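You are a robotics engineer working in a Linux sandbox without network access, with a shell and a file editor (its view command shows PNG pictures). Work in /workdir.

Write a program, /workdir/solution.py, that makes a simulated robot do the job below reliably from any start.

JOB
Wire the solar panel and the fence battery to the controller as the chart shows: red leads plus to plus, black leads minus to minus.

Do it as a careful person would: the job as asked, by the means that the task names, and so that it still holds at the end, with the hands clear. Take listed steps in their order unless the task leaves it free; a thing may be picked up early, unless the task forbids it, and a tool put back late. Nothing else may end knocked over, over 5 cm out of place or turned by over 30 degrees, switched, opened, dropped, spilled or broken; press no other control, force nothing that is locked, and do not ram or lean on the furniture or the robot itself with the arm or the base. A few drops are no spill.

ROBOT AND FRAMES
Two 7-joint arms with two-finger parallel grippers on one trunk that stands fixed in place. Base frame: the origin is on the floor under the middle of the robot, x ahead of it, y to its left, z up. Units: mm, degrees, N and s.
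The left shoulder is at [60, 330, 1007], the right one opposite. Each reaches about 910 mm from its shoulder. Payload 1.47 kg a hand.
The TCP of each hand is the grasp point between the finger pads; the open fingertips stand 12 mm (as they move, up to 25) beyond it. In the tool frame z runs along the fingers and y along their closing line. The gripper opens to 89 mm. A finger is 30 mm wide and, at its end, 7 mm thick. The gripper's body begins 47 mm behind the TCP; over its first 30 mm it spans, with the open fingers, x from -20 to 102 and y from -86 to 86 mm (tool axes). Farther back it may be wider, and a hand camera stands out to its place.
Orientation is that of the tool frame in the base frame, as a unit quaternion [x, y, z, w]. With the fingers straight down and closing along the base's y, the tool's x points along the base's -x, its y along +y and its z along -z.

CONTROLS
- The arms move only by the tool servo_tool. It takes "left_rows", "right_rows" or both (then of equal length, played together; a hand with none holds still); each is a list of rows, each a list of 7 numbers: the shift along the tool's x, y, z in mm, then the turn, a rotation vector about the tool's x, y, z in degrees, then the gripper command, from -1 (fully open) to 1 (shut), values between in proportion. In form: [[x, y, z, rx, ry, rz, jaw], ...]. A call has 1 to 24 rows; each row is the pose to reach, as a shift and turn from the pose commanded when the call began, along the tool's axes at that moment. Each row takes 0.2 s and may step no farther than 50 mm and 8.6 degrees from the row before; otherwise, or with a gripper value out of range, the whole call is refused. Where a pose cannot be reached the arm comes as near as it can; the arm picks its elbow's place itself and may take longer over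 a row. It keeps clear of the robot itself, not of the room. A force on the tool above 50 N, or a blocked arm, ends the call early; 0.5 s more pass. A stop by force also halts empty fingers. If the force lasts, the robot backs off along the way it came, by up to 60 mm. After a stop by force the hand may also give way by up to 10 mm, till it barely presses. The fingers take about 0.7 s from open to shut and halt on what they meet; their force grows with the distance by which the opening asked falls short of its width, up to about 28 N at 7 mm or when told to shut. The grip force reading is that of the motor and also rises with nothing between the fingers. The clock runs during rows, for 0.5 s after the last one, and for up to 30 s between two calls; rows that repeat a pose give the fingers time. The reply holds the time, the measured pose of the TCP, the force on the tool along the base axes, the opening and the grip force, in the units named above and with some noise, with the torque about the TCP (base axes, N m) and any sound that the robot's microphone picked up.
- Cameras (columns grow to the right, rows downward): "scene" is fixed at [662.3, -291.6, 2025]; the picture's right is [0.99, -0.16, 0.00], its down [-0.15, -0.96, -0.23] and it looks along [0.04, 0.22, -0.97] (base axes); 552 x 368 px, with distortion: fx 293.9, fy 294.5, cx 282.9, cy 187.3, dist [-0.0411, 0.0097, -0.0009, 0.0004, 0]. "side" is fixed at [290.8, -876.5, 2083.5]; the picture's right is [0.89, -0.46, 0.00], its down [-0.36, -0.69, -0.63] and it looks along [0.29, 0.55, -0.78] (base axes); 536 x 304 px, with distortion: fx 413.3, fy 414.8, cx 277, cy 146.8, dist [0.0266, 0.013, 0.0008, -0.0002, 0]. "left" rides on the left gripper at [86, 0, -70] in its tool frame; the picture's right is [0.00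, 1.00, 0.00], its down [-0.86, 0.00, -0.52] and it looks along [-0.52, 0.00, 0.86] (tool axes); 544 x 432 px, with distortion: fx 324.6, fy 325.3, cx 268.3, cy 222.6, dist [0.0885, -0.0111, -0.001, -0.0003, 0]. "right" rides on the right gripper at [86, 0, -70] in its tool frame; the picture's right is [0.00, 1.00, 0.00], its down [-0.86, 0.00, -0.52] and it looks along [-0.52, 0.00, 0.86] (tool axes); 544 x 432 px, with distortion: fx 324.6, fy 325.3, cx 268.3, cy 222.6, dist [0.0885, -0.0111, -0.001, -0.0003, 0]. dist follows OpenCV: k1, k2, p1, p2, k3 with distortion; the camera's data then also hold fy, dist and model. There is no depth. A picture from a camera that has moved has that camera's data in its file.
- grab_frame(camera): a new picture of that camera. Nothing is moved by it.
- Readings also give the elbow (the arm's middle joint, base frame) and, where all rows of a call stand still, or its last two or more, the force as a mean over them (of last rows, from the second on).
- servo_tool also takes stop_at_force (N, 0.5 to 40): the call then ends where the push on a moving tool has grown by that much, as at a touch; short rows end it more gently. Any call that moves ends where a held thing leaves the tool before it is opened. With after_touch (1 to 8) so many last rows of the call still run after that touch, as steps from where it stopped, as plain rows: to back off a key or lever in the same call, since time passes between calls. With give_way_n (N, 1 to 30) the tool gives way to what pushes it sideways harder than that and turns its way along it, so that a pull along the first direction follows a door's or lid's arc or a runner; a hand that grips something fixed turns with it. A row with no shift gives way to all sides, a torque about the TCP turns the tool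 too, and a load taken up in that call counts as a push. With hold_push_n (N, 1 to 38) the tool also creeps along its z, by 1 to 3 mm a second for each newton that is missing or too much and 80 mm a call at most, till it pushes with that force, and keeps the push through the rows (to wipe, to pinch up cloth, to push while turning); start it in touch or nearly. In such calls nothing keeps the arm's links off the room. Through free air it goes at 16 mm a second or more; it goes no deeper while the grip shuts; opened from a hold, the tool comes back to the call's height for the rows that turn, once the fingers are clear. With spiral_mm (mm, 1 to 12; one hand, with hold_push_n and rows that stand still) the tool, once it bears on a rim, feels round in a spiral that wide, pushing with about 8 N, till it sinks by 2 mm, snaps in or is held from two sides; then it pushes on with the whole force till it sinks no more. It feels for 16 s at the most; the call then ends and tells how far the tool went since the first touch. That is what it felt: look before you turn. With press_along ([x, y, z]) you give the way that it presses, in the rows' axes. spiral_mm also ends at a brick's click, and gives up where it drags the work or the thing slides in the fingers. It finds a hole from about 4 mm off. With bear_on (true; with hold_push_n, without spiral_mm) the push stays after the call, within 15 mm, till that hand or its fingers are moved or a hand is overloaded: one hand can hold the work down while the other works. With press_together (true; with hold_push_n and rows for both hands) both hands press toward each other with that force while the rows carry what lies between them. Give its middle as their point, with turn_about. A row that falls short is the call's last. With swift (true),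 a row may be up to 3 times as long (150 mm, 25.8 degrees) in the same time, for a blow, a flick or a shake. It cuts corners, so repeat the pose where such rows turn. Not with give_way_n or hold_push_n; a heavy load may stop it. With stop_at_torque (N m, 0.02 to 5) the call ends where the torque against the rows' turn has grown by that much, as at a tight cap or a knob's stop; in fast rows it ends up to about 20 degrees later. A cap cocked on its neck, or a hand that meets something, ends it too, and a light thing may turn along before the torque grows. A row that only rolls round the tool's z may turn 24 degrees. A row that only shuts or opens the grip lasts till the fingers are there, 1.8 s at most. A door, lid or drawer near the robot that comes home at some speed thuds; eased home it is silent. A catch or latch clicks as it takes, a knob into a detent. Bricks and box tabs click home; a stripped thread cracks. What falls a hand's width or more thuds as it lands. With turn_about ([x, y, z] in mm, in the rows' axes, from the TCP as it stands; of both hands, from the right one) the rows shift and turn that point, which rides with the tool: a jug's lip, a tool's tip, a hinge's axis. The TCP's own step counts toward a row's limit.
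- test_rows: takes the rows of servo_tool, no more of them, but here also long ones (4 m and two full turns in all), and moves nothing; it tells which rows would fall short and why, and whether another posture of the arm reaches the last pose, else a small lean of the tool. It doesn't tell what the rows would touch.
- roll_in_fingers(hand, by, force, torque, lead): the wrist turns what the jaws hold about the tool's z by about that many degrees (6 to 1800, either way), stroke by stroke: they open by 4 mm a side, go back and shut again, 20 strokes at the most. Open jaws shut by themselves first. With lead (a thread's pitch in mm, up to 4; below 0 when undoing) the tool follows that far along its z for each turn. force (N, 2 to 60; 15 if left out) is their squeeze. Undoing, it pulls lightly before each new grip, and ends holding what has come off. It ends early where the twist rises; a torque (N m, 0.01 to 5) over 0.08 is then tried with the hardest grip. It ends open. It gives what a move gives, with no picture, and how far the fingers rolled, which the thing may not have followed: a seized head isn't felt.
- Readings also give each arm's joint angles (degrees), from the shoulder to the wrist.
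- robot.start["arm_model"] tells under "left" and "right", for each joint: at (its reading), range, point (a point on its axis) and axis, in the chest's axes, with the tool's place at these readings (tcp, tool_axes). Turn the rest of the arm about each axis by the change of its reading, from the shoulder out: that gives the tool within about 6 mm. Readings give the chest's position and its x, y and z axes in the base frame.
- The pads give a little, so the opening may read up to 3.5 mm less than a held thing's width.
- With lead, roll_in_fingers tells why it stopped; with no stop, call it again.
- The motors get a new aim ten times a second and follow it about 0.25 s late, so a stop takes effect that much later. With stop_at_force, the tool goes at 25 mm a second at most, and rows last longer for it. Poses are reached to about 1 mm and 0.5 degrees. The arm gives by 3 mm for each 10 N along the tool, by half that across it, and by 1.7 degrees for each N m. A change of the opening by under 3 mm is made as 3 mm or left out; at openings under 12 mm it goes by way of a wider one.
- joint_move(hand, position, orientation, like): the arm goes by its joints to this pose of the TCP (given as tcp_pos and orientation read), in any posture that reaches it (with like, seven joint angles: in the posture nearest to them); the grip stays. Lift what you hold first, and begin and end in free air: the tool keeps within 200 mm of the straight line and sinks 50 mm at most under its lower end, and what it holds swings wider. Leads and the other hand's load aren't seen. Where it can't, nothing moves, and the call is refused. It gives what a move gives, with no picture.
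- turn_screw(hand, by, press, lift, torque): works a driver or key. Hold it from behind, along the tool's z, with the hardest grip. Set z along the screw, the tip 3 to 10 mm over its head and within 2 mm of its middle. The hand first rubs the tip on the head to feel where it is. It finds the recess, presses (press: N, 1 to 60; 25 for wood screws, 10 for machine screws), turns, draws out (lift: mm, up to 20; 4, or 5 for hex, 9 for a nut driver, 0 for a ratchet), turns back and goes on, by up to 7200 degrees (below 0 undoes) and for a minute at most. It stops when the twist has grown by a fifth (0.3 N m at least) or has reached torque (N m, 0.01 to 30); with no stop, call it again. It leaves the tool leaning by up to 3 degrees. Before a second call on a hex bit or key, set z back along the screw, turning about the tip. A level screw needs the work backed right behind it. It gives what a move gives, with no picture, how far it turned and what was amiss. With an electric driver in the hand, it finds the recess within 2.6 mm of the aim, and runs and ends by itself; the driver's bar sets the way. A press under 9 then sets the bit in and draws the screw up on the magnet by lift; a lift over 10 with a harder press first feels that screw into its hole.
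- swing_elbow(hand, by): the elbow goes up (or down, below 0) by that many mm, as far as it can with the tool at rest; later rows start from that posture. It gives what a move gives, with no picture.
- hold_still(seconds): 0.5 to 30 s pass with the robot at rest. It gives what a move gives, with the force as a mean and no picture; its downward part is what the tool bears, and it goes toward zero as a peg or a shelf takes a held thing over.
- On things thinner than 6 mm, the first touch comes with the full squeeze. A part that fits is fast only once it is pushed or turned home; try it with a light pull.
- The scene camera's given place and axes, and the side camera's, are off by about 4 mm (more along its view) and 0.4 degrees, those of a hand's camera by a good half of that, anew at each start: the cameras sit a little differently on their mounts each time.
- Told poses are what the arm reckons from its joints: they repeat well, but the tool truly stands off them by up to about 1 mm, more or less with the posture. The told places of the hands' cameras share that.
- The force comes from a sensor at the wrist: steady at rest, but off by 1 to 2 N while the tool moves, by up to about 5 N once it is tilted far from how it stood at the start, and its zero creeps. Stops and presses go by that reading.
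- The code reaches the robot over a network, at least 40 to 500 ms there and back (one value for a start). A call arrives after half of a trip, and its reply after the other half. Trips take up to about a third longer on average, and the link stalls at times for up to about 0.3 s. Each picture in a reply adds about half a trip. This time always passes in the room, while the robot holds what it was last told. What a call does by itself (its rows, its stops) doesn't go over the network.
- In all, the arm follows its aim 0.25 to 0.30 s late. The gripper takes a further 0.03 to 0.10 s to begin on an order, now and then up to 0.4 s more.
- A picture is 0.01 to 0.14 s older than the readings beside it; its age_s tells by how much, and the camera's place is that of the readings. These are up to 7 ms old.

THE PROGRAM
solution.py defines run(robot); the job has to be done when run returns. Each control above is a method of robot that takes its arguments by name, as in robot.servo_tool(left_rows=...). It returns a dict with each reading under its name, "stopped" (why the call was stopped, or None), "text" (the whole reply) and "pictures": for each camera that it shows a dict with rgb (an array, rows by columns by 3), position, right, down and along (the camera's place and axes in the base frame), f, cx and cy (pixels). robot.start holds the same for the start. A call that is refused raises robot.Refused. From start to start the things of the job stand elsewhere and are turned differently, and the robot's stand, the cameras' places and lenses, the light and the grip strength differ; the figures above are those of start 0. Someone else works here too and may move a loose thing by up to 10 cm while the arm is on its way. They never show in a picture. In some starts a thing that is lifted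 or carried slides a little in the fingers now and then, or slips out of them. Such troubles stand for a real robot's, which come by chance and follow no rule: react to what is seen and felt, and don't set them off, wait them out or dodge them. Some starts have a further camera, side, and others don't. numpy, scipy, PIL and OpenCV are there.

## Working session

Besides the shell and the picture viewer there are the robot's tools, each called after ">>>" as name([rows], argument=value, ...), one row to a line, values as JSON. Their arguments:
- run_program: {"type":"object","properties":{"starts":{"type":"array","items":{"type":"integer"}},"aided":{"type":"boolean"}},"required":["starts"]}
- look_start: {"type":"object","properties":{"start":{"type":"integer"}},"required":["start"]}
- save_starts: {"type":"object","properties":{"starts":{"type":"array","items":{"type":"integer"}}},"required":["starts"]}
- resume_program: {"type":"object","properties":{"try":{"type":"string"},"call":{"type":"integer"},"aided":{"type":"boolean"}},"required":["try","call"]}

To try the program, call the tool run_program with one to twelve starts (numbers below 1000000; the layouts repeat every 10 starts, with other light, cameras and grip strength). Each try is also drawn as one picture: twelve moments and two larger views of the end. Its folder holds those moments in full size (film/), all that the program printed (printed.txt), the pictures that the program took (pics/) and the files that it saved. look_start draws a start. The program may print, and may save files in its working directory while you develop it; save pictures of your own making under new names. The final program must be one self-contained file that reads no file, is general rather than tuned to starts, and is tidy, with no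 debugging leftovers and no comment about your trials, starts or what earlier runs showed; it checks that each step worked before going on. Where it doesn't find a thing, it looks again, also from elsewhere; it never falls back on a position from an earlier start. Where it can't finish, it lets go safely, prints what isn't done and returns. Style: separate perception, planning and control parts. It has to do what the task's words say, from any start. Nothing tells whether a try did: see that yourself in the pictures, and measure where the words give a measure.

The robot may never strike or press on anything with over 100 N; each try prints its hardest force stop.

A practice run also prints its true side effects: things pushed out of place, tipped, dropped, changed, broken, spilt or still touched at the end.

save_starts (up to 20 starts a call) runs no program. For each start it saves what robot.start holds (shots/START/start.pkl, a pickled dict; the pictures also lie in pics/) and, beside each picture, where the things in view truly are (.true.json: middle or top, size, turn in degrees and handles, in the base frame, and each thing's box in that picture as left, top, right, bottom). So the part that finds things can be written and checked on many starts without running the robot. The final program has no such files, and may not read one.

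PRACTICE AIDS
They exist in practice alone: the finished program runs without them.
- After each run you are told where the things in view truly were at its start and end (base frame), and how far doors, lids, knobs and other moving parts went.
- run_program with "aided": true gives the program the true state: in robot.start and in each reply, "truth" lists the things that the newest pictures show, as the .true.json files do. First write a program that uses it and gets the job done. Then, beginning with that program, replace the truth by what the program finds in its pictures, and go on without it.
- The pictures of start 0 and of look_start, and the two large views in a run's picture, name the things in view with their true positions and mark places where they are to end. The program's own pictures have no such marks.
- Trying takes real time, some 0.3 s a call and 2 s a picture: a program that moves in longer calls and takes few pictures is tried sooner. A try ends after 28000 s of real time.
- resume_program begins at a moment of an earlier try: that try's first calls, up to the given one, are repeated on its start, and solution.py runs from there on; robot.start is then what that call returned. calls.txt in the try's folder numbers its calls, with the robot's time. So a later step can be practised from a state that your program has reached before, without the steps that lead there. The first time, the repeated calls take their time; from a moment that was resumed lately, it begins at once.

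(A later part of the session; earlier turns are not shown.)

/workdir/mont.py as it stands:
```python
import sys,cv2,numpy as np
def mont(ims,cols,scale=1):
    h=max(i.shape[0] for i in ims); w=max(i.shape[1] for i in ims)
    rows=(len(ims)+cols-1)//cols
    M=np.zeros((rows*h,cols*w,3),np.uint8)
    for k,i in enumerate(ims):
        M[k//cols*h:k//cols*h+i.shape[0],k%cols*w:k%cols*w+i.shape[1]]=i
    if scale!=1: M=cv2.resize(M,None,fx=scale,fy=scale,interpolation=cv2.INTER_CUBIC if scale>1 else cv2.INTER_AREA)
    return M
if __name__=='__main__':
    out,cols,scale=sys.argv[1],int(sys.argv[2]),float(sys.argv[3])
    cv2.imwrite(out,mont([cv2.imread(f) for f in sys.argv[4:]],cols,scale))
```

View /workdir/view/a.png

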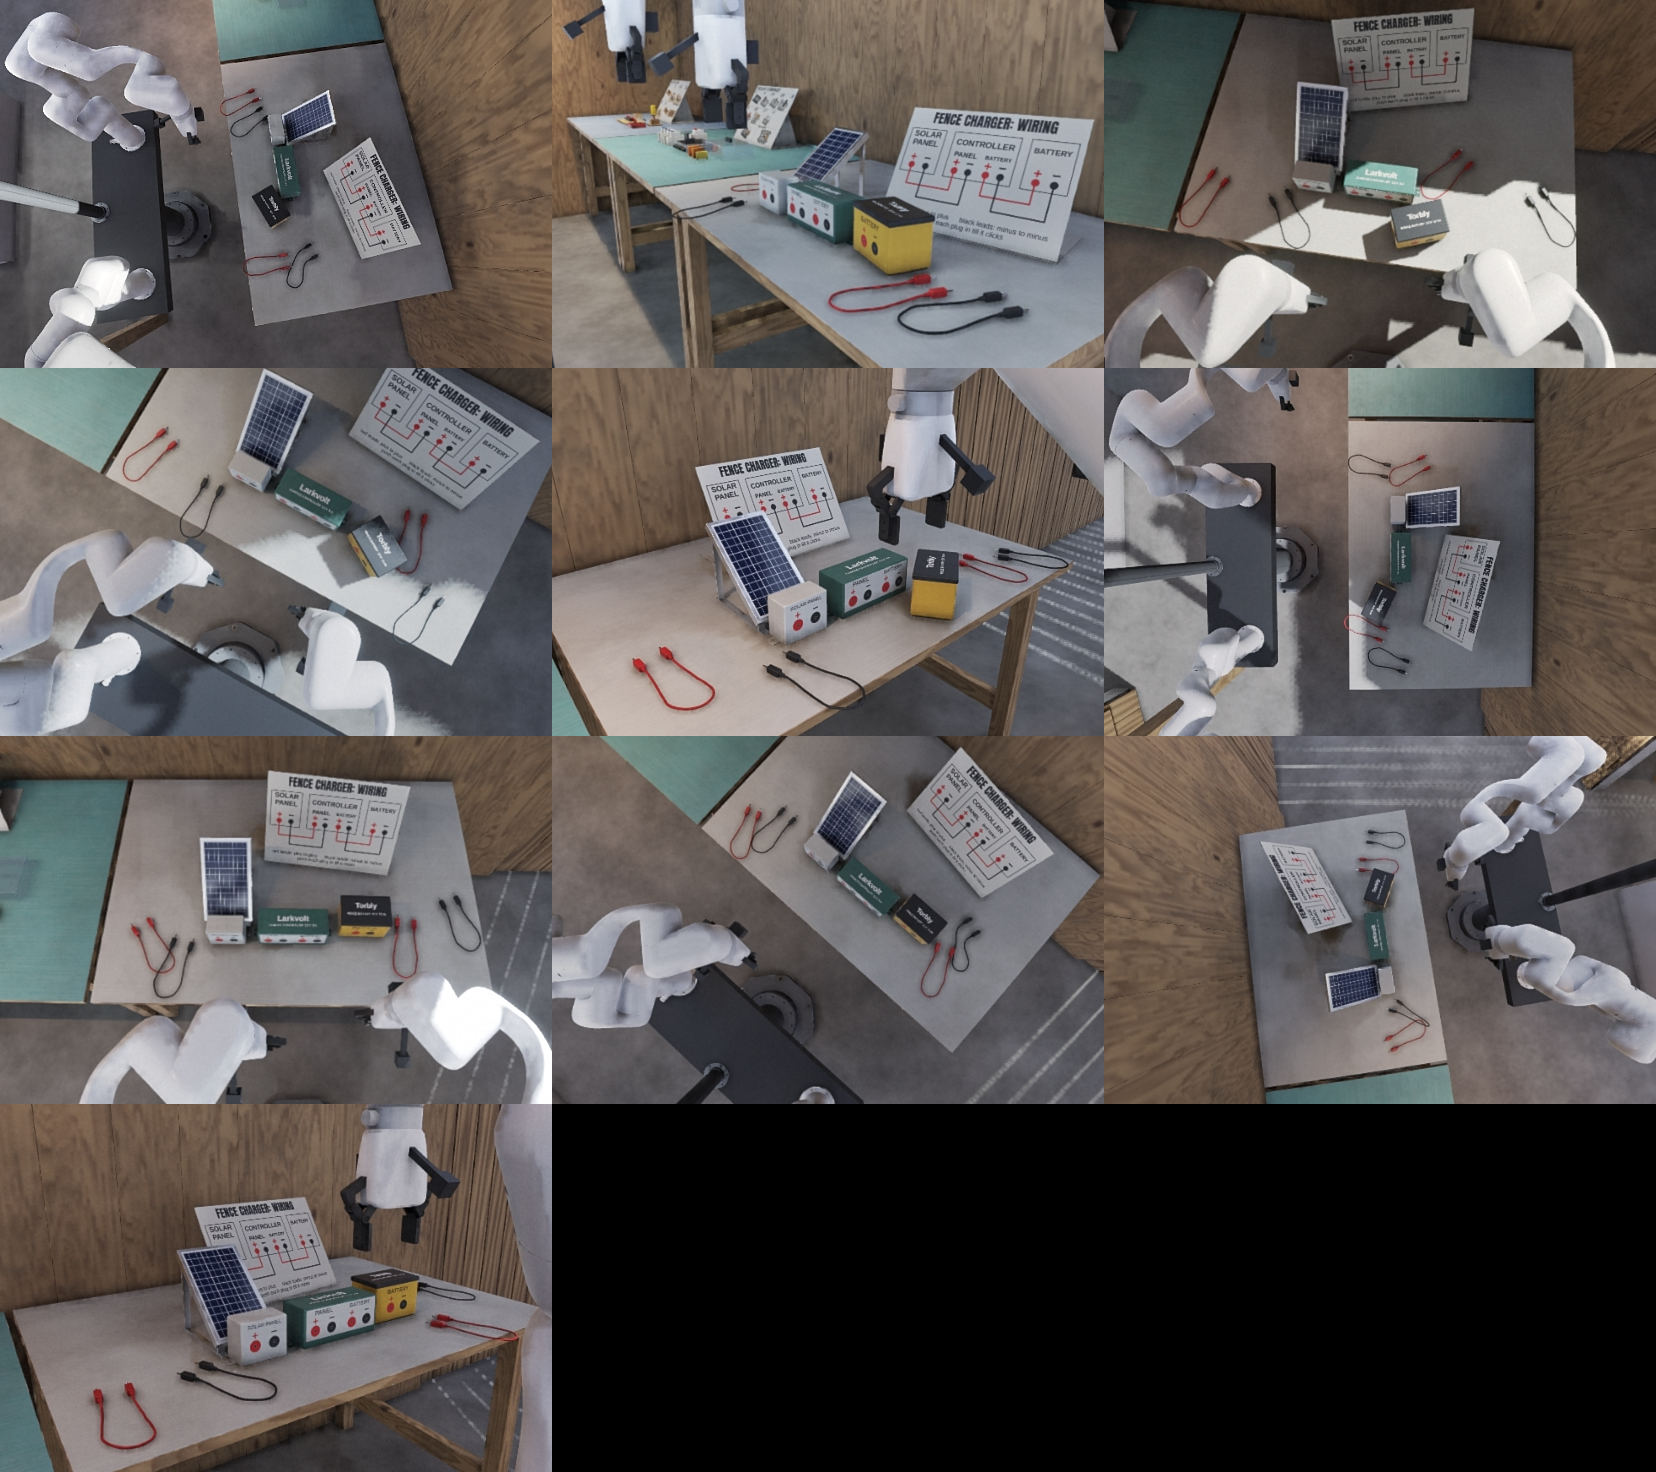

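View /workdir/view/b.png

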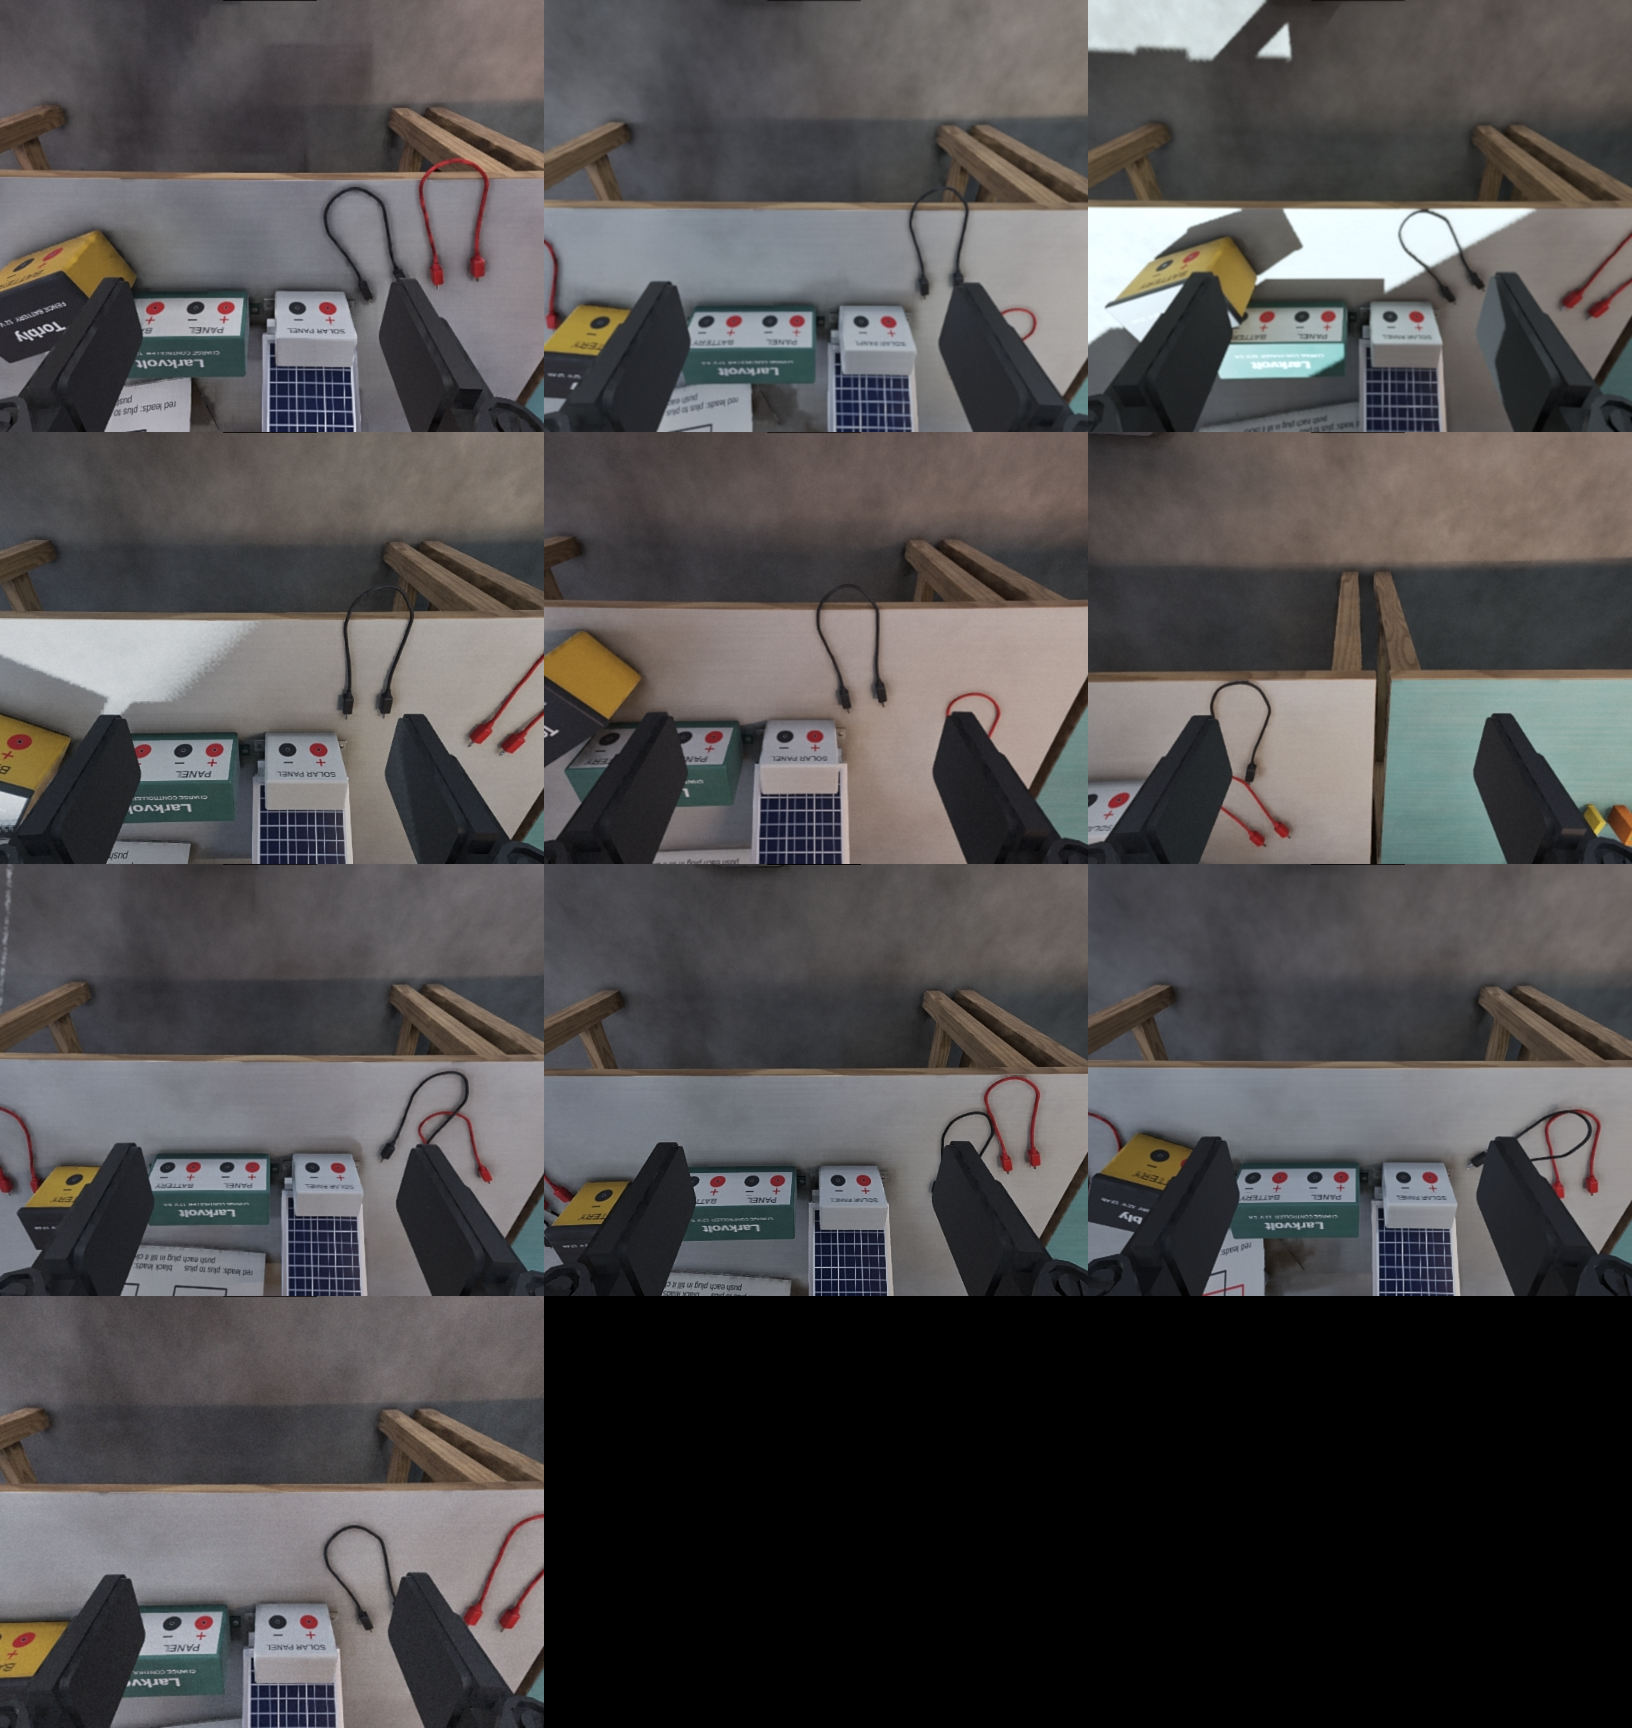

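View /workdir/view/c.png

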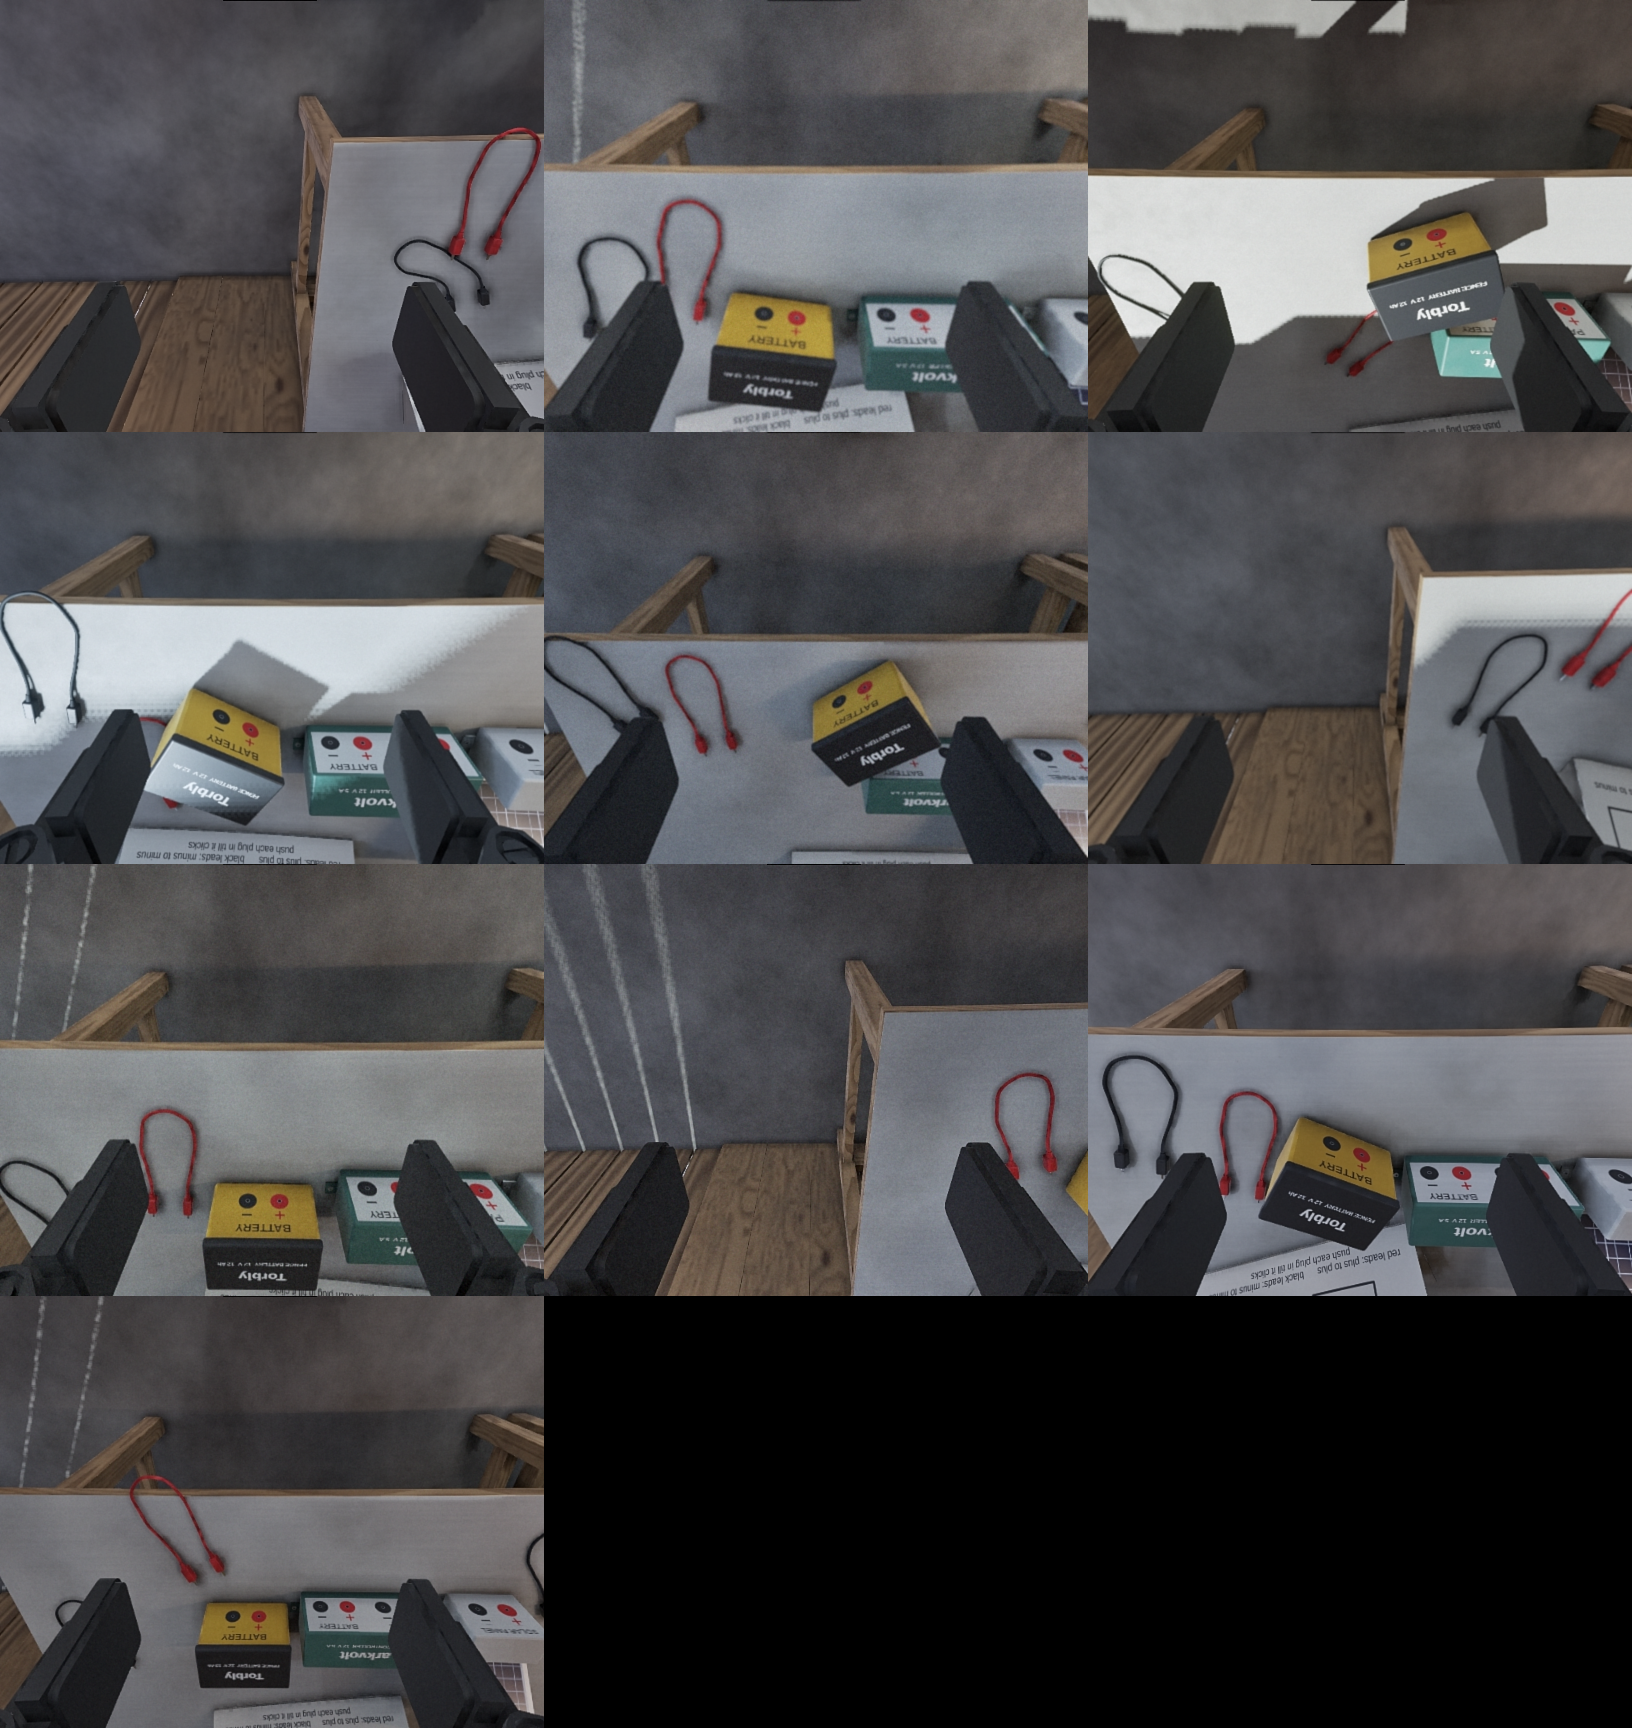

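```bash
cd /workdir; python3 -c "
import json,pickle
for s in range(20):
    d=pickle.load(open(f'shots/{s}/start.pkl','rb'))
    print('---',s,d['left_tcp_pos'],d['right_tcp_pos'],d['chest position'],list(d['pictures']), d['left_joint angles'],d['right_joint angles'])
    t=json.load(open(f'shots/{s}/pics/000_scene.true.json'))
    for x in t['things']:
        if s<10 or 'batt' in x['name']: print('  ',x['name'],x['centre'],x.get('yaw'),x.get('tilt'),x.get('size'),x.get('foot_top_z'),x.get('corners',''))
"
python3 mont.py view/a.png 2 1.6 shots/{1,4,9}/pics/000_scene.png shots/1/pics/000_side.png

```

```text
--- 0 [428.5, 175.2, 1054.1] [457.7, -659.0, 1110.1] [-0.0, -0.2, 1007.0] ['scene', 'right', 'left', 'side'] [39.4, -16.0, -14.3, 118.6, -4.2, 77.0, -153.9] [-26.2, 8.9, -15.1, 82.9, 2.3, 88.5, 138.8]
   red lead [551.0, 420.0, 743.0] None None None None [[622.0, 471.0, 747.0], [491.0, 427.0, 742.0], [502.0, 376.0, 742.0], [638.0, 420.0, 747.0]]
   red plug [646.0, 479.0, 747.0] -73.0 90 [14.0, 14.0, 54.0] [740.0, 754.0] 
   red plug [662.0, 427.0, 747.0] -73.0 90 [14.0, 14.0, 54.0] [740.0, 754.0] 
   black lead [586.0, 305.0, 743.0] None None None None [[648.0, 366.0, 747.0], [523.0, 299.0, 742.0], [549.0, 257.0, 742.0], [672.0, 317.0, 747.0]]
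   black plug [670.0, 377.0, 747.0] -63.0 90 [14.0, 14.0, 54.0] [740.0, 754.0] 
   black plug [695.0, 329.0, 747.0] -63.0 90 [14.0, 14.0, 54.0] [740.0, 754.0] 
   red lead [568.0, -335.0, 743.0] None None None None [[511.0, -308.0, 742.0], [509.0, -361.0, 742.0], [652.0, -362.0, 747.0], [651.0, -308.0, 747.0]]
   red plug [676.0, -307.0, 747.0] -89.0 90 [14.0, 14.0, 54.0] [740.0, 754.0] 
   red plug [677.0, -361.0, 747.0] -89.0 90 [14.0, 14.0, 54.0] [740.0, 754.0] 
   black lead [718.0, -381.0, 743.0] None None None None [[761.0, -294.0, 747.0], [670.0, -423.0, 742.0], [709.0, -447.0, 742.0], [780.0, -345.0, 747.0]]
   black plug [784.0, -286.0, 747.0] -69.0 90 [14.0, 14.0, 54.0] [740.0, 754.0] 
   black plug [803.0, -336.0, 747.0] -69.0 90 [14.0, 14.0, 54.0] [740.0, 754.0] 
   fence battery [653.0, -105.0, 793.0] -68.0 0 [151.0, 98.0, 106.0] [740.0, 846.0] 
--- 1 [365.7, 139.5, 1088.9] [443.3, -133.4, 1029.1] [-0.0, 0.0, 1006.8] ['scene', 'right', 'left', 'side'] [63.3, -25.5, -24.3, 119.0, -10.2, 84.7, -137.9] [57.6, -10.6, -28.1, 116.6, -5.2, 72.8, -148.5]
   red lead [770.0, 485.0, 743.0] None None None None [[722.0, 524.0, 742.0], [704.0, 478.0, 742.0], [840.0, 432.0, 747.0], [858.0, 483.0, 747.0]]
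   red plug [881.0, 474.0, 747.0] -110.0 90 [14.0, 14.0, 54.0] [740.0, 754.0] 
   red plug [863.0, 423.0, 747.0] -110.0 90 [14.0, 14.0, 54.0] [740.0, 754.0] 
   black lead [542.0, 328.0, 743.0] None None None None [[617.0, 372.0, 747.0], [479.0, 338.0, 742.0], [493.0, 291.0, 742.0], [628.0, 319.0, 747.0]]
   black plug [641.0, 377.0, 747.0] -78.0 90 [14.0, 14.0, 54.0] [740.0, 754.0] 
   black plug [652.0, 324.0, 747.0] -78.0 90 [14.0, 14.0, 54.0] [740.0, 754.0] 
   red lead [615.0, -298.0, 743.0] None None None None [[568.0, -255.0, 742.0], [549.0, -301.0, 742.0], [688.0, -347.0, 747.0], [702.0, -295.0, 747.0]]
   red plug [726.0, -301.0, 747.0] -106.0 90 [14.0, 14.0, 54.0] [740.0, 754.0] 
   red plug [712.0, -353.0, 747.0] -106.0 90 [14.0, 14.0, 54.0] [740.0, 754.0] 
   black lead [665.0, -406.0, 743.0] None None None None [[615.0, -366.0, 742.0], [604.0, -415.0, 742.0], [735.0, -457.0, 747.0], [751.0, -406.0, 747.0]]
   black plug [775.0, -414.0, 747.0] -108.0 90 [14.0, 14.0, 54.0] [740.0, 754.0] 
   black plug [759.0, -465.0, 747.0] -108.0 90 [14.0, 14.0, 54.0] [740.0, 754.0] 
   fence battery [749.0, -187.0, 793.0] -101.0 0 [151.0, 98.0, 106.0] [740.0, 846.0] 
--- 2 [356.5, 162.2, 1102.1] [424.7, -184.9, 1064.5] [0.0, -0.1, 1006.8] ['scene', 'right', 'left', 'side'] [52.8, -27.7, -17.3, 119.6, -7.9, 87.1, -142.1] [82.5, -28.2, -48.1, 117.3, -20.8, 82.8, -139.1]
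   red lead [598.0, 600.0, 743.0] None None None None [[552.0, 642.0, 742.0], [532.0, 598.0, 742.0], [664.0, 542.0, 747.0], [685.0, 592.0, 747.0]]
   red plug [708.0, 582.0, 747.0] -113.0 90 [14.0, 14.0, 54.0] [740.0, 754.0] 
   red plug [687.0, 532.0, 747.0] -113.0 90 [14.0, 14.0, 54.0] [740.0, 754.0] 
   black lead [576.0, 284.0, 743.0] None None None None [[627.0, 354.0, 747.0], [514.0, 269.0, 742.0], [546.0, 231.0, 742.0], [659.0, 310.0, 747.0]]
   black plug [648.0, 369.0, 747.0] -54.0 90 [14.0, 14.0, 54.0] [740.0, 754.0] 
   black plug [679.0, 325.0, 747.0] -54.0 90 [14.0, 14.0, 54.0] [740.0, 754.0] 
   red lead [788.0, -142.0, 743.0] None None None None [[762.0, -85.0, 742.0], [725.0, -123.0, 742.0], [836.0, -213.0, 747.0], [871.0, -173.0, 747.0]]
   red plug [890.0, -188.0, 747.0] -128.0 90 [14.0, 14.0, 54.0] [740.0, 754.0] 
   red plug [855.0, -229.0, 747.0] -128.0 90 [14.0, 14.0, 54.0] [740.0, 754.0] 
   black lead [694.0, -511.0, 743.0] None None None None [[744.0, -440.0, 747.0], [633.0, -528.0, 742.0], [666.0, -565.0, 742.0], [777.0, -483.0, 747.0]]
   black plug [764.0, -425.0, 747.0] -53.0 90 [14.0, 14.0, 54.0] [740.0, 754.0] 
   black plug [797.0, -468.0, 747.0] -53.0 90 [14.0, 14.0, 54.0] [740.0, 754.0] 
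   fence battery [624.0, -88.0, 793.0] -70.0 0 [151.0, 98.0, 106.0] [740.0, 846.0] 
--- 3 [421.5, 190.6, 1042.8] [445.9, -122.8, 1032.7] [0.1, -0.0, 1006.8] ['scene', 'right', 'left', 'side'] [71.0, -24.8, -41.2, 121.9, -16.4, 77.9, -143.9] [45.1, -8.2, -15.8, 114.7, -2.3, 73.2, -149.9]
   red lead [604.0, 569.0, 743.0] None None None None [[556.0, 608.0, 742.0], [538.0, 562.0, 742.0], [673.0, 516.0, 747.0], [691.0, 567.0, 747.0]]
   red plug [715.0, 558.0, 747.0] -110.0 90 [14.0, 14.0, 54.0] [740.0, 754.0] 
   red plug [697.0, 507.0, 747.0] -110.0 90 [14.0, 14.0, 54.0] [740.0, 754.0] 
   black lead [534.0, 331.0, 743.0] None None None None [[616.0, 360.0, 747.0], [475.0, 352.0, 741.0], [480.0, 303.0, 741.0], [618.0, 306.0, 747.0]]
   black plug [641.0, 361.0, 747.0] -88.0 90 [14.0, 14.0, 54.0] [740.0, 754.0] 
   black plug [643.0, 307.0, 747.0] -88.0 90 [14.0, 14.0, 54.0] [740.0, 754.0] 
   red lead [757.0, -293.0, 743.0] None None None None [[829.0, -244.0, 747.0], [694.0, -282.0, 742.0], [702.0, -331.0, 743.0], [844.0, -296.0, 747.0]]
   red plug [853.0, -237.0, 747.0] -74.0 90 [14.0, 14.0, 54.0] [740.0, 754.0] 
   red plug [868.0, -289.0, 747.0] -73.0 90 [14.0, 14.0, 54.0] [740.0, 754.0] 
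   black lead [563.0, -403.0, 743.0] None None None None [[509.0, -370.0, 742.0], [507.0, -423.0, 742.0], [639.0, -444.0, 747.0], [649.0, -390.0, 747.0]]
   black plug [673.0, -395.0, 747.0] -100.0 90 [14.0, 14.0, 54.0] [740.0, 754.0] 
   black plug [664.0, -448.0, 747.0] -100.0 90 [14.0, 14.0, 54.0] [740.0, 754.0] 
   fence battery [705.0, -190.0, 793.0] -121.0 0 [151.0, 98.0, 106.0] [740.0, 846.0] 
--- 4 [427.1, 260.0, 1064.8] [359.7, -154.6, 1096.9] [-0.0, -0.1, 1007.1] ['scene', 'right', 'left', 'side'] [66.4, -30.6, -42.9, 120.5, -20.4, 83.4, -149.8] [64.6, -28.6, -25.4, 119.5, -11.9, 86.8, -137.4]
   red lead [716.0, 513.0, 743.0] None None None None [[796.0, 547.0, 747.0], [655.0, 528.0, 742.0], [658.0, 479.0, 742.0], [801.0, 493.0, 747.0]]
   red plug [821.0, 549.0, 747.0] -85.0 90 [14.0, 14.0, 54.0] [740.0, 754.0] 
   red plug [825.0, 495.0, 747.0] -85.0 90 [14.0, 14.0, 54.0] [740.0, 754.0] 
   black lead [545.0, 313.0, 743.0] None None None None [[619.0, 359.0, 747.0], [482.0, 322.0, 742.0], [498.0, 275.0, 742.0], [632.0, 306.0, 747.0]]
   black plug [643.0, 365.0, 747.0] -76.0 90 [14.0, 14.0, 54.0] [740.0, 754.0] 
   black plug [656.0, 312.0, 747.0] -76.0 90 [14.0, 14.0, 54.0] [740.0, 754.0] 
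   red lead [605.0, -337.0, 743.0] None None None None [[683.0, -298.0, 747.0], [545.0, -318.0, 742.0], [546.0, -367.0, 742.0], [692.0, -351.0, 747.0]]
   red plug [708.0, -294.0, 747.0] -81.0 90 [14.0, 14.0, 54.0] [740.0, 754.0] 
   red plug [716.0, -347.0, 747.0] -81.0 90 [14.0, 14.0, 54.0] [740.0, 754.0] 
   black lead [567.0, -494.0, 743.0] None None None None [[626.0, -430.0, 747.0], [504.0, -502.0, 742.0], [536.0, -545.0, 742.0], [652.0, -478.0, 747.0]]
   black plug [648.0, -418.0, 747.0] -61.0 90 [14.0, 14.0, 54.0] [740.0, 754.0] 
   black plug [674.0, -466.0, 747.0] -61.0 90 [14.0, 14.0, 54.0] [740.0, 754.0] 
   fence battery [618.0, -66.0, 793.0] -54.0 0 [151.0, 98.0, 106.0] [740.0, 846.0] 
--- 5 [336.2, 619.8, 1035.5] [457.6, -659.4, 1098.0] [0.0, 0.1, 1007.1] ['scene', 'right', 'left', 'side'] [-55.0, -15.3, 7.7, 121.4, 2.1, 73.9, 131.8] [-17.0, 8.9, -25.4, 85.6, 3.8, 86.4, 137.7]
   red lead [758.0, 412.0, 743.0] None None None None [[820.0, 474.0, 747.0], [696.0, 404.0, 742.0], [717.0, 360.0, 742.0], [844.0, 426.0, 747.0]]
   red plug [842.0, 485.0, 747.0] -63.0 90 [14.0, 14.0, 54.0] [740.0, 754.0] 
   red plug [867.0, 437.0, 747.0] -63.0 90 [14.0, 14.0, 54.0] [740.0, 754.0] 
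   black lead [578.0, 452.0, 743.0] None None None None [[527.0, 488.0, 742.0], [518.0, 440.0, 742.0], [651.0, 405.0, 747.0], [665.0, 457.0, 747.0]]
   black plug [689.0, 451.0, 747.0] -104.0 90 [14.0, 14.0, 54.0] [740.0, 754.0] 
   black plug [675.0, 399.0, 747.0] -104.0 90 [14.0, 14.0, 54.0] [740.0, 754.0] 
   red lead [559.0, -270.0, 743.0] None None None None [[516.0, -223.0, 742.0], [492.0, -266.0, 742.0], [626.0, -326.0, 747.0], [646.0, -276.0, 747.0]]
   red plug [669.0, -285.0, 747.0] -111.0 90 [14.0, 14.0, 54.0] [740.0, 754.0] 
   red plug [649.0, -335.0, 747.0] -111.0 90 [14.0, 14.0, 54.0] [740.0, 754.0] 
   black lead [662.0, -422.0, 743.0] None None None None [[614.0, -380.0, 742.0], [601.0, -428.0, 742.0], [730.0, -476.0, 747.0], [748.0, -426.0, 747.0]]
   black plug [772.0, -434.0, 747.0] -110.0 90 [14.0, 14.0, 54.0] [740.0, 754.0] 
   black plug [753.0, -485.0, 747.0] -110.0 90 [14.0, 14.0, 54.0] [740.0, 754.0] 
--- 6 [363.6, 145.4, 1124.7] [431.2, -168.2, 1021.1] [-0.1, -0.0, 1007.1] ['scene', 'right', 'left', 'side'] [60.5, -24.9, -21.7, 113.0, -9.0, 90.3, -139.4] [82.6, -23.9, -50.4, 122.0, -18.9, 74.5, -140.0]
   red lead [665.0, 463.0, 743.0] None None None None [[720.0, 531.0, 747.0], [605.0, 448.0, 742.0], [630.0, 407.0, 742.0], [750.0, 485.0, 747.0]]
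   red plug [741.0, 544.0, 747.0] -57.0 90 [14.0, 14.0, 54.0] [740.0, 754.0] 
   red plug [771.0, 499.0, 747.0] -57.0 90 [14.0, 14.0, 54.0] [740.0, 754.0] 
   black lead [593.0, 415.0, 744.0] None None None None [[541.0, 451.0, 745.0], [536.0, 399.0, 742.0], [666.0, 365.0, 747.0], [679.0, 422.0, 747.0]]
   black plug [703.0, 415.0, 747.0] -105.0 89 [14.0, 14.0, 54.0] [740.0, 754.0] 
   black plug [690.0, 359.0, 747.0] -106.0 90 [14.0, 14.0, 54.0] [740.0, 754.0] 
   red lead [667.0, -312.0, 743.0] None None None None [[613.0, -278.0, 742.0], [602.0, -326.0, 742.0], [747.0, -348.0, 747.0], [752.0, -294.0, 747.0]]
   red plug [777.0, -296.0, 747.0] -96.0 90 [14.0, 14.0, 54.0] [740.0, 754.0] 
   red plug [772.0, -350.0, 747.0] -96.0 90 [14.0, 14.0, 54.0] [740.0, 754.0] 
   black lead [749.0, -511.0, 743.0] None None None None [[819.0, -460.0, 747.0], [686.0, -508.0, 742.0], [705.0, -554.0, 742.0], [836.0, -511.0, 747.0]]
   black plug [842.0, -452.0, 747.0] -72.0 90 [14.0, 14.0, 54.0] [740.0, 754.0] 
   black plug [859.0, -503.0, 747.0] -72.0 90 [14.0, 14.0, 54.0] [740.0, 754.0] 
   fence battery [774.0, -178.0, 793.0] -91.0 0 [151.0, 98.0, 106.0] [740.0, 846.0] 
--- 7 [349.2, 176.6, 1109.1] [457.6, -659.1, 1079.2] [-0.1, 0.1, 1007.1] ['scene', 'right', 'left', 'side'] [62.4, -32.2, -24.1, 119.9, -12.6, 90.0, -138.3] [-27.7, 7.8, -13.1, 89.4, 1.8, 83.0, 139.1]
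   red lead [581.0, 502.0, 743.0] None None None None [[651.0, 553.0, 747.0], [517.0, 495.0, 742.0], [539.0, 452.0, 742.0], [665.0, 510.0, 747.0]]
   red plug [674.0, 562.0, 747.0] -69.0 90 [14.0, 14.0, 54.0] [740.0, 754.0] 
   red plug [688.0, 520.0, 747.0] -68.0 90 [14.0, 14.0, 54.0] [740.0, 754.0] 
   black lead [648.0, 441.0, 743.0] None None None None [[731.0, 466.0, 747.0], [589.0, 465.0, 742.0], [592.0, 417.0, 742.0], [730.0, 412.0, 747.0]]
   black plug [756.0, 466.0, 747.0] -91.0 90 [14.0, 14.0, 54.0] [740.0, 754.0] 
   black plug [755.0, 412.0, 747.0] -91.0 90 [14.0, 14.0, 54.0] [740.0, 754.0] 
   red lead [669.0, -348.0, 743.0] None None None None [[736.0, -293.0, 747.0], [605.0, -342.0, 742.0], [622.0, -393.0, 742.0], [756.0, -343.0, 747.0]]
   red plug [759.0, -283.0, 747.0] -68.0 90 [14.0, 14.0, 54.0] [740.0, 754.0] 
   red plug [779.0, -334.0, 747.0] -68.0 90 [14.0, 14.0, 54.0] [740.0, 754.0] 
   black lead [801.0, -357.0, 743.0] None None None None [[880.0, -299.0, 747.0], [741.0, -379.0, 742.0], [763.0, -413.0, 742.0], [880.0, -299.0, 747.0]]
   black plug [904.0, -306.0, 747.0] -107.0 90 [14.0, 14.0, 54.0] [740.0, 754.0] 
   black plug [888.0, -358.0, 747.0] -107.0 90 [14.0, 14.0, 54.0] [740.0, 754.0] 
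--- 8 [365.1, 141.1, 1099.2] [442.1, -136.9, 1048.5] [-0.0, -0.1, 1007.1] ['scene', 'right', 'left', 'side'] [63.0, -25.4, -23.9, 117.3, -10.0, 86.4, -138.2] [60.2, -11.7, -30.2, 114.2, -6.0, 76.0, -148.0]
   red lead [651.0, 501.0, 743.0] None None None None [[722.0, 553.0, 747.0], [589.0, 502.0, 742.0], [603.0, 455.0, 742.0], [738.0, 502.0, 747.0]]
   red plug [745.0, 562.0, 747.0] -71.0 90 [14.0, 14.0, 54.0] [740.0, 754.0] 
   red plug [762.0, 510.0, 747.0] -71.0 90 [14.0, 14.0, 54.0] [740.0, 754.0] 
   black lead [625.0, 432.0, 769.0] None None None None [[572.0, 471.0, 787.0], [571.0, 470.0, 777.0], [670.0, 373.0, 747.0], [705.0, 397.0, 754.0]]
   black plug [728.0, 388.0, 749.0] 158.0 78 [14.0, 14.0, 54.0] [737.0, 762.0] 
   black plug [688.0, 356.0, 747.0] -165.0 90 [14.0, 14.0, 54.0] [740.0, 754.0] 
   red lead [660.0, -294.0, 743.0] None None None None [[611.0, -254.0, 742.0], [594.0, -300.0, 742.0], [736.0, -338.0, 747.0], [747.0, -285.0, 747.0]]
   red plug [772.0, -291.0, 747.0] -102.0 90 [14.0, 14.0, 54.0] [740.0, 754.0] 
   red plug [760.0, -343.0, 747.0] -102.0 90 [14.0, 14.0, 54.0] [740.0, 754.0] 
   black lead [603.0, -421.0, 743.0] None None None None [[553.0, -383.0, 742.0], [546.0, -436.0, 742.0], [676.0, -469.0, 747.0], [690.0, -417.0, 747.0]]
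   black plug [714.0, -424.0, 747.0] -106.0 90 [14.0, 14.0, 54.0] [740.0, 754.0] 
   black plug [700.0, -476.0, 747.0] -106.0 90 [14.0, 14.0, 54.0] [740.0, 754.0] 
   fence battery [699.0, -171.0, 793.0] -117.0 0 [151.0, 98.0, 106.0] [740.0, 846.0] 
--- 9 [414.5, 206.1, 1033.5] [371.9, -122.4, 1104.9] [-0.2, -0.1, 1007.1] ['scene', 'right', 'left', 'side'] [83.6, -35.4, -50.0, 124.6, -26.7, 81.0, -136.1] [58.6, -21.1, -19.8, 113.9, -7.0, 86.1, -139.5]
   red lead [615.0, 555.0, 743.0] None None None None [[559.0, 581.0, 742.0], [552.0, 533.0, 742.0], [695.0, 519.0, 747.0], [700.0, 573.0, 747.0]]
   red plug [725.0, 570.0, 747.0] -96.0 90 [14.0, 14.0, 54.0] [740.0, 754.0] 
   red plug [719.0, 516.0, 747.0] -96.0 90 [14.0, 14.0, 54.0] [740.0, 754.0] 
   black lead [625.0, 337.0, 743.0] None None None None [[687.0, 398.0, 747.0], [562.0, 331.0, 742.0], [588.0, 289.0, 742.0], [711.0, 349.0, 747.0]]
   black plug [710.0, 409.0, 747.0] -63.0 90 [14.0, 14.0, 54.0] [740.0, 754.0] 
   black plug [734.0, 361.0, 747.0] -63.0 90 [14.0, 14.0, 54.0] [740.0, 754.0] 
   red lead [547.0, -276.0, 743.0] None None None None [[612.0, -218.0, 747.0], [484.0, -273.0, 742.0], [498.0, -320.0, 742.0], [634.0, -267.0, 747.0]]
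   red plug [635.0, -208.0, 747.0] -66.0 90 [14.0, 14.0, 54.0] [740.0, 754.0] 
   red plug [657.0, -257.0, 747.0] -66.0 90 [14.0, 14.0, 54.0] [740.0, 754.0] 
   black lead [786.0, -461.0, 743.0] None None None None [[857.0, -410.0, 747.0], [723.0, -457.0, 742.0], [746.0, -505.0, 742.0], [873.0, -462.0, 747.0]]
   black plug [881.0, -403.0, 747.0] -72.0 90 [14.0, 14.0, 54.0] [740.0, 754.0] 
   black plug [897.0, -454.0, 747.0] -72.0 90 [14.0, 14.0, 54.0] [740.0, 754.0] 
--- 10 [365.2, 141.3, 1093.2] [457.6, -658.9, 1090.1] [-0.1, 0.1, 1006.8] ['scene', 'right', 'left', 'side'] [61.3, -25.3, -22.7, 118.5, -9.6, 85.2, -138.7] [-10.2, 9.2, -32.9, 87.1, 5.0, 85.1, 136.8]
--- 11 [414.3, 205.8, 1073.5] [457.6, -659.2, 1066.1] [-0.0, -0.0, 1007.0] ['scene', 'right', 'left', 'side'] [37.6, -20.9, -15.0, 119.5, -5.4, 80.7, -155.6] [-25.5, 7.6, -15.4, 91.8, 2.0, 80.8, 138.9]
--- 12 [423.0, 187.5, 1050.8] [375.2, -113.0, 1106.3] [0.0, -0.0, 1006.9] ['scene', 'right', 'left', 'side'] [61.5, -21.4, -33.5, 120.5, -11.9, 77.9, -147.7] [55.5, -19.0, -17.0, 112.3, -5.5, 85.9, -140.2]
   fence battery [624.0, -88.0, 793.0] -70.0 0 [151.0, 98.0, 106.0] [740.0, 846.0] 
--- 13 [401.9, 230.0, 1068.9] [375.7, -110.9, 1112.4] [-0.1, 0.1, 1007.1] ['scene', 'right', 'left', 'side'] [77.3, -37.5, -43.9, 122.1, -25.1, 87.2, -138.8] [52.9, -18.3, -14.7, 110.9, -4.6, 86.7, -140.8]
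--- 14 [336.8, 199.0, 1123.5] [439.9, -144.3, 1021.6] [-0.0, -0.2, 1006.8] ['scene', 'right', 'left', 'side'] [63.6, -36.5, -24.7, 119.7, -14.5, 94.2, -137.7] [84.5, -18.3, -51.7, 118.9, -14.8, 73.2, -141.3]
   fence battery [618.0, -66.0, 793.0] -54.0 0 [151.0, 98.0, 106.0] [740.0, 846.0] 
--- 15 [336.7, 619.6, 1092.8] [374.0, -116.1, 1085.2] [0.1, 0.2, 1006.9] ['scene', 'right', 'left', 'side'] [-32.2, -15.4, -12.0, 111.9, -3.1, 83.1, 136.5] [54.8, -20.0, -16.8, 116.6, -5.7, 82.7, -140.3]
   fence battery [647.0, -150.0, 793.0] -116.0 0 [151.0, 98.0, 106.0] [740.0, 846.0] 
--- 16 [398.9, 233.3, 1081.3] [438.9, -147.2, 1031.6] [-0.1, 0.1, 1007.0] ['scene', 'right', 'left', 'side'] [35.9, -25.5, -15.6, 121.7, -6.6, 83.1, -157.5] [83.3, -18.8, -50.3, 117.9, -15.0, 74.9, -141.5]
   fence battery [774.0, -178.0, 793.0] -91.0 0 [151.0, 98.0, 106.0] [740.0, 846.0] 
--- 17 [426.6, 180.0, 1061.8] [457.7, -659.3, 1065.9] [0.0, -0.0, 1007.1] ['scene', 'right', 'left', 'side'] [39.1, -16.8, -14.4, 118.0, -4.2, 78.3, -153.9] [-25.5, 7.6, -15.4, 91.8, 2.0, 80.9, 138.9]
--- 18 [413.0, 209.0, 1072.5] [426.1, -180.4, 1050.8] [0.1, -0.1, 1007.0] ['scene', 'right', 'left', 'side'] [37.5, -21.4, -15.1, 120.0, -5.5, 80.8, -155.8] [83.3, -27.6, -49.2, 119.0, -20.9, 80.5, -138.8]
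   fence battery [699.0, -171.0, 793.0] -117.0 0 [151.0, 98.0, 106.0] [740.0, 846.0] 
--- 19 [364.5, 144.7, 1121.5] [434.1, -161.9, 1055.2] [0.0, 0.1, 1007.1] ['scene', 'right', 'left', 'side'] [60.5, -24.6, -21.9, 113.4, -8.9, 89.8, -139.2] [85.3, -23.6, -50.6, 116.0, -18.5, 79.9, -139.4]
   fence battery [771.0, -162.0, 793.0] -90.0 0 [151.0, 98.0, 106.0] [740.0, 846.0] 
```

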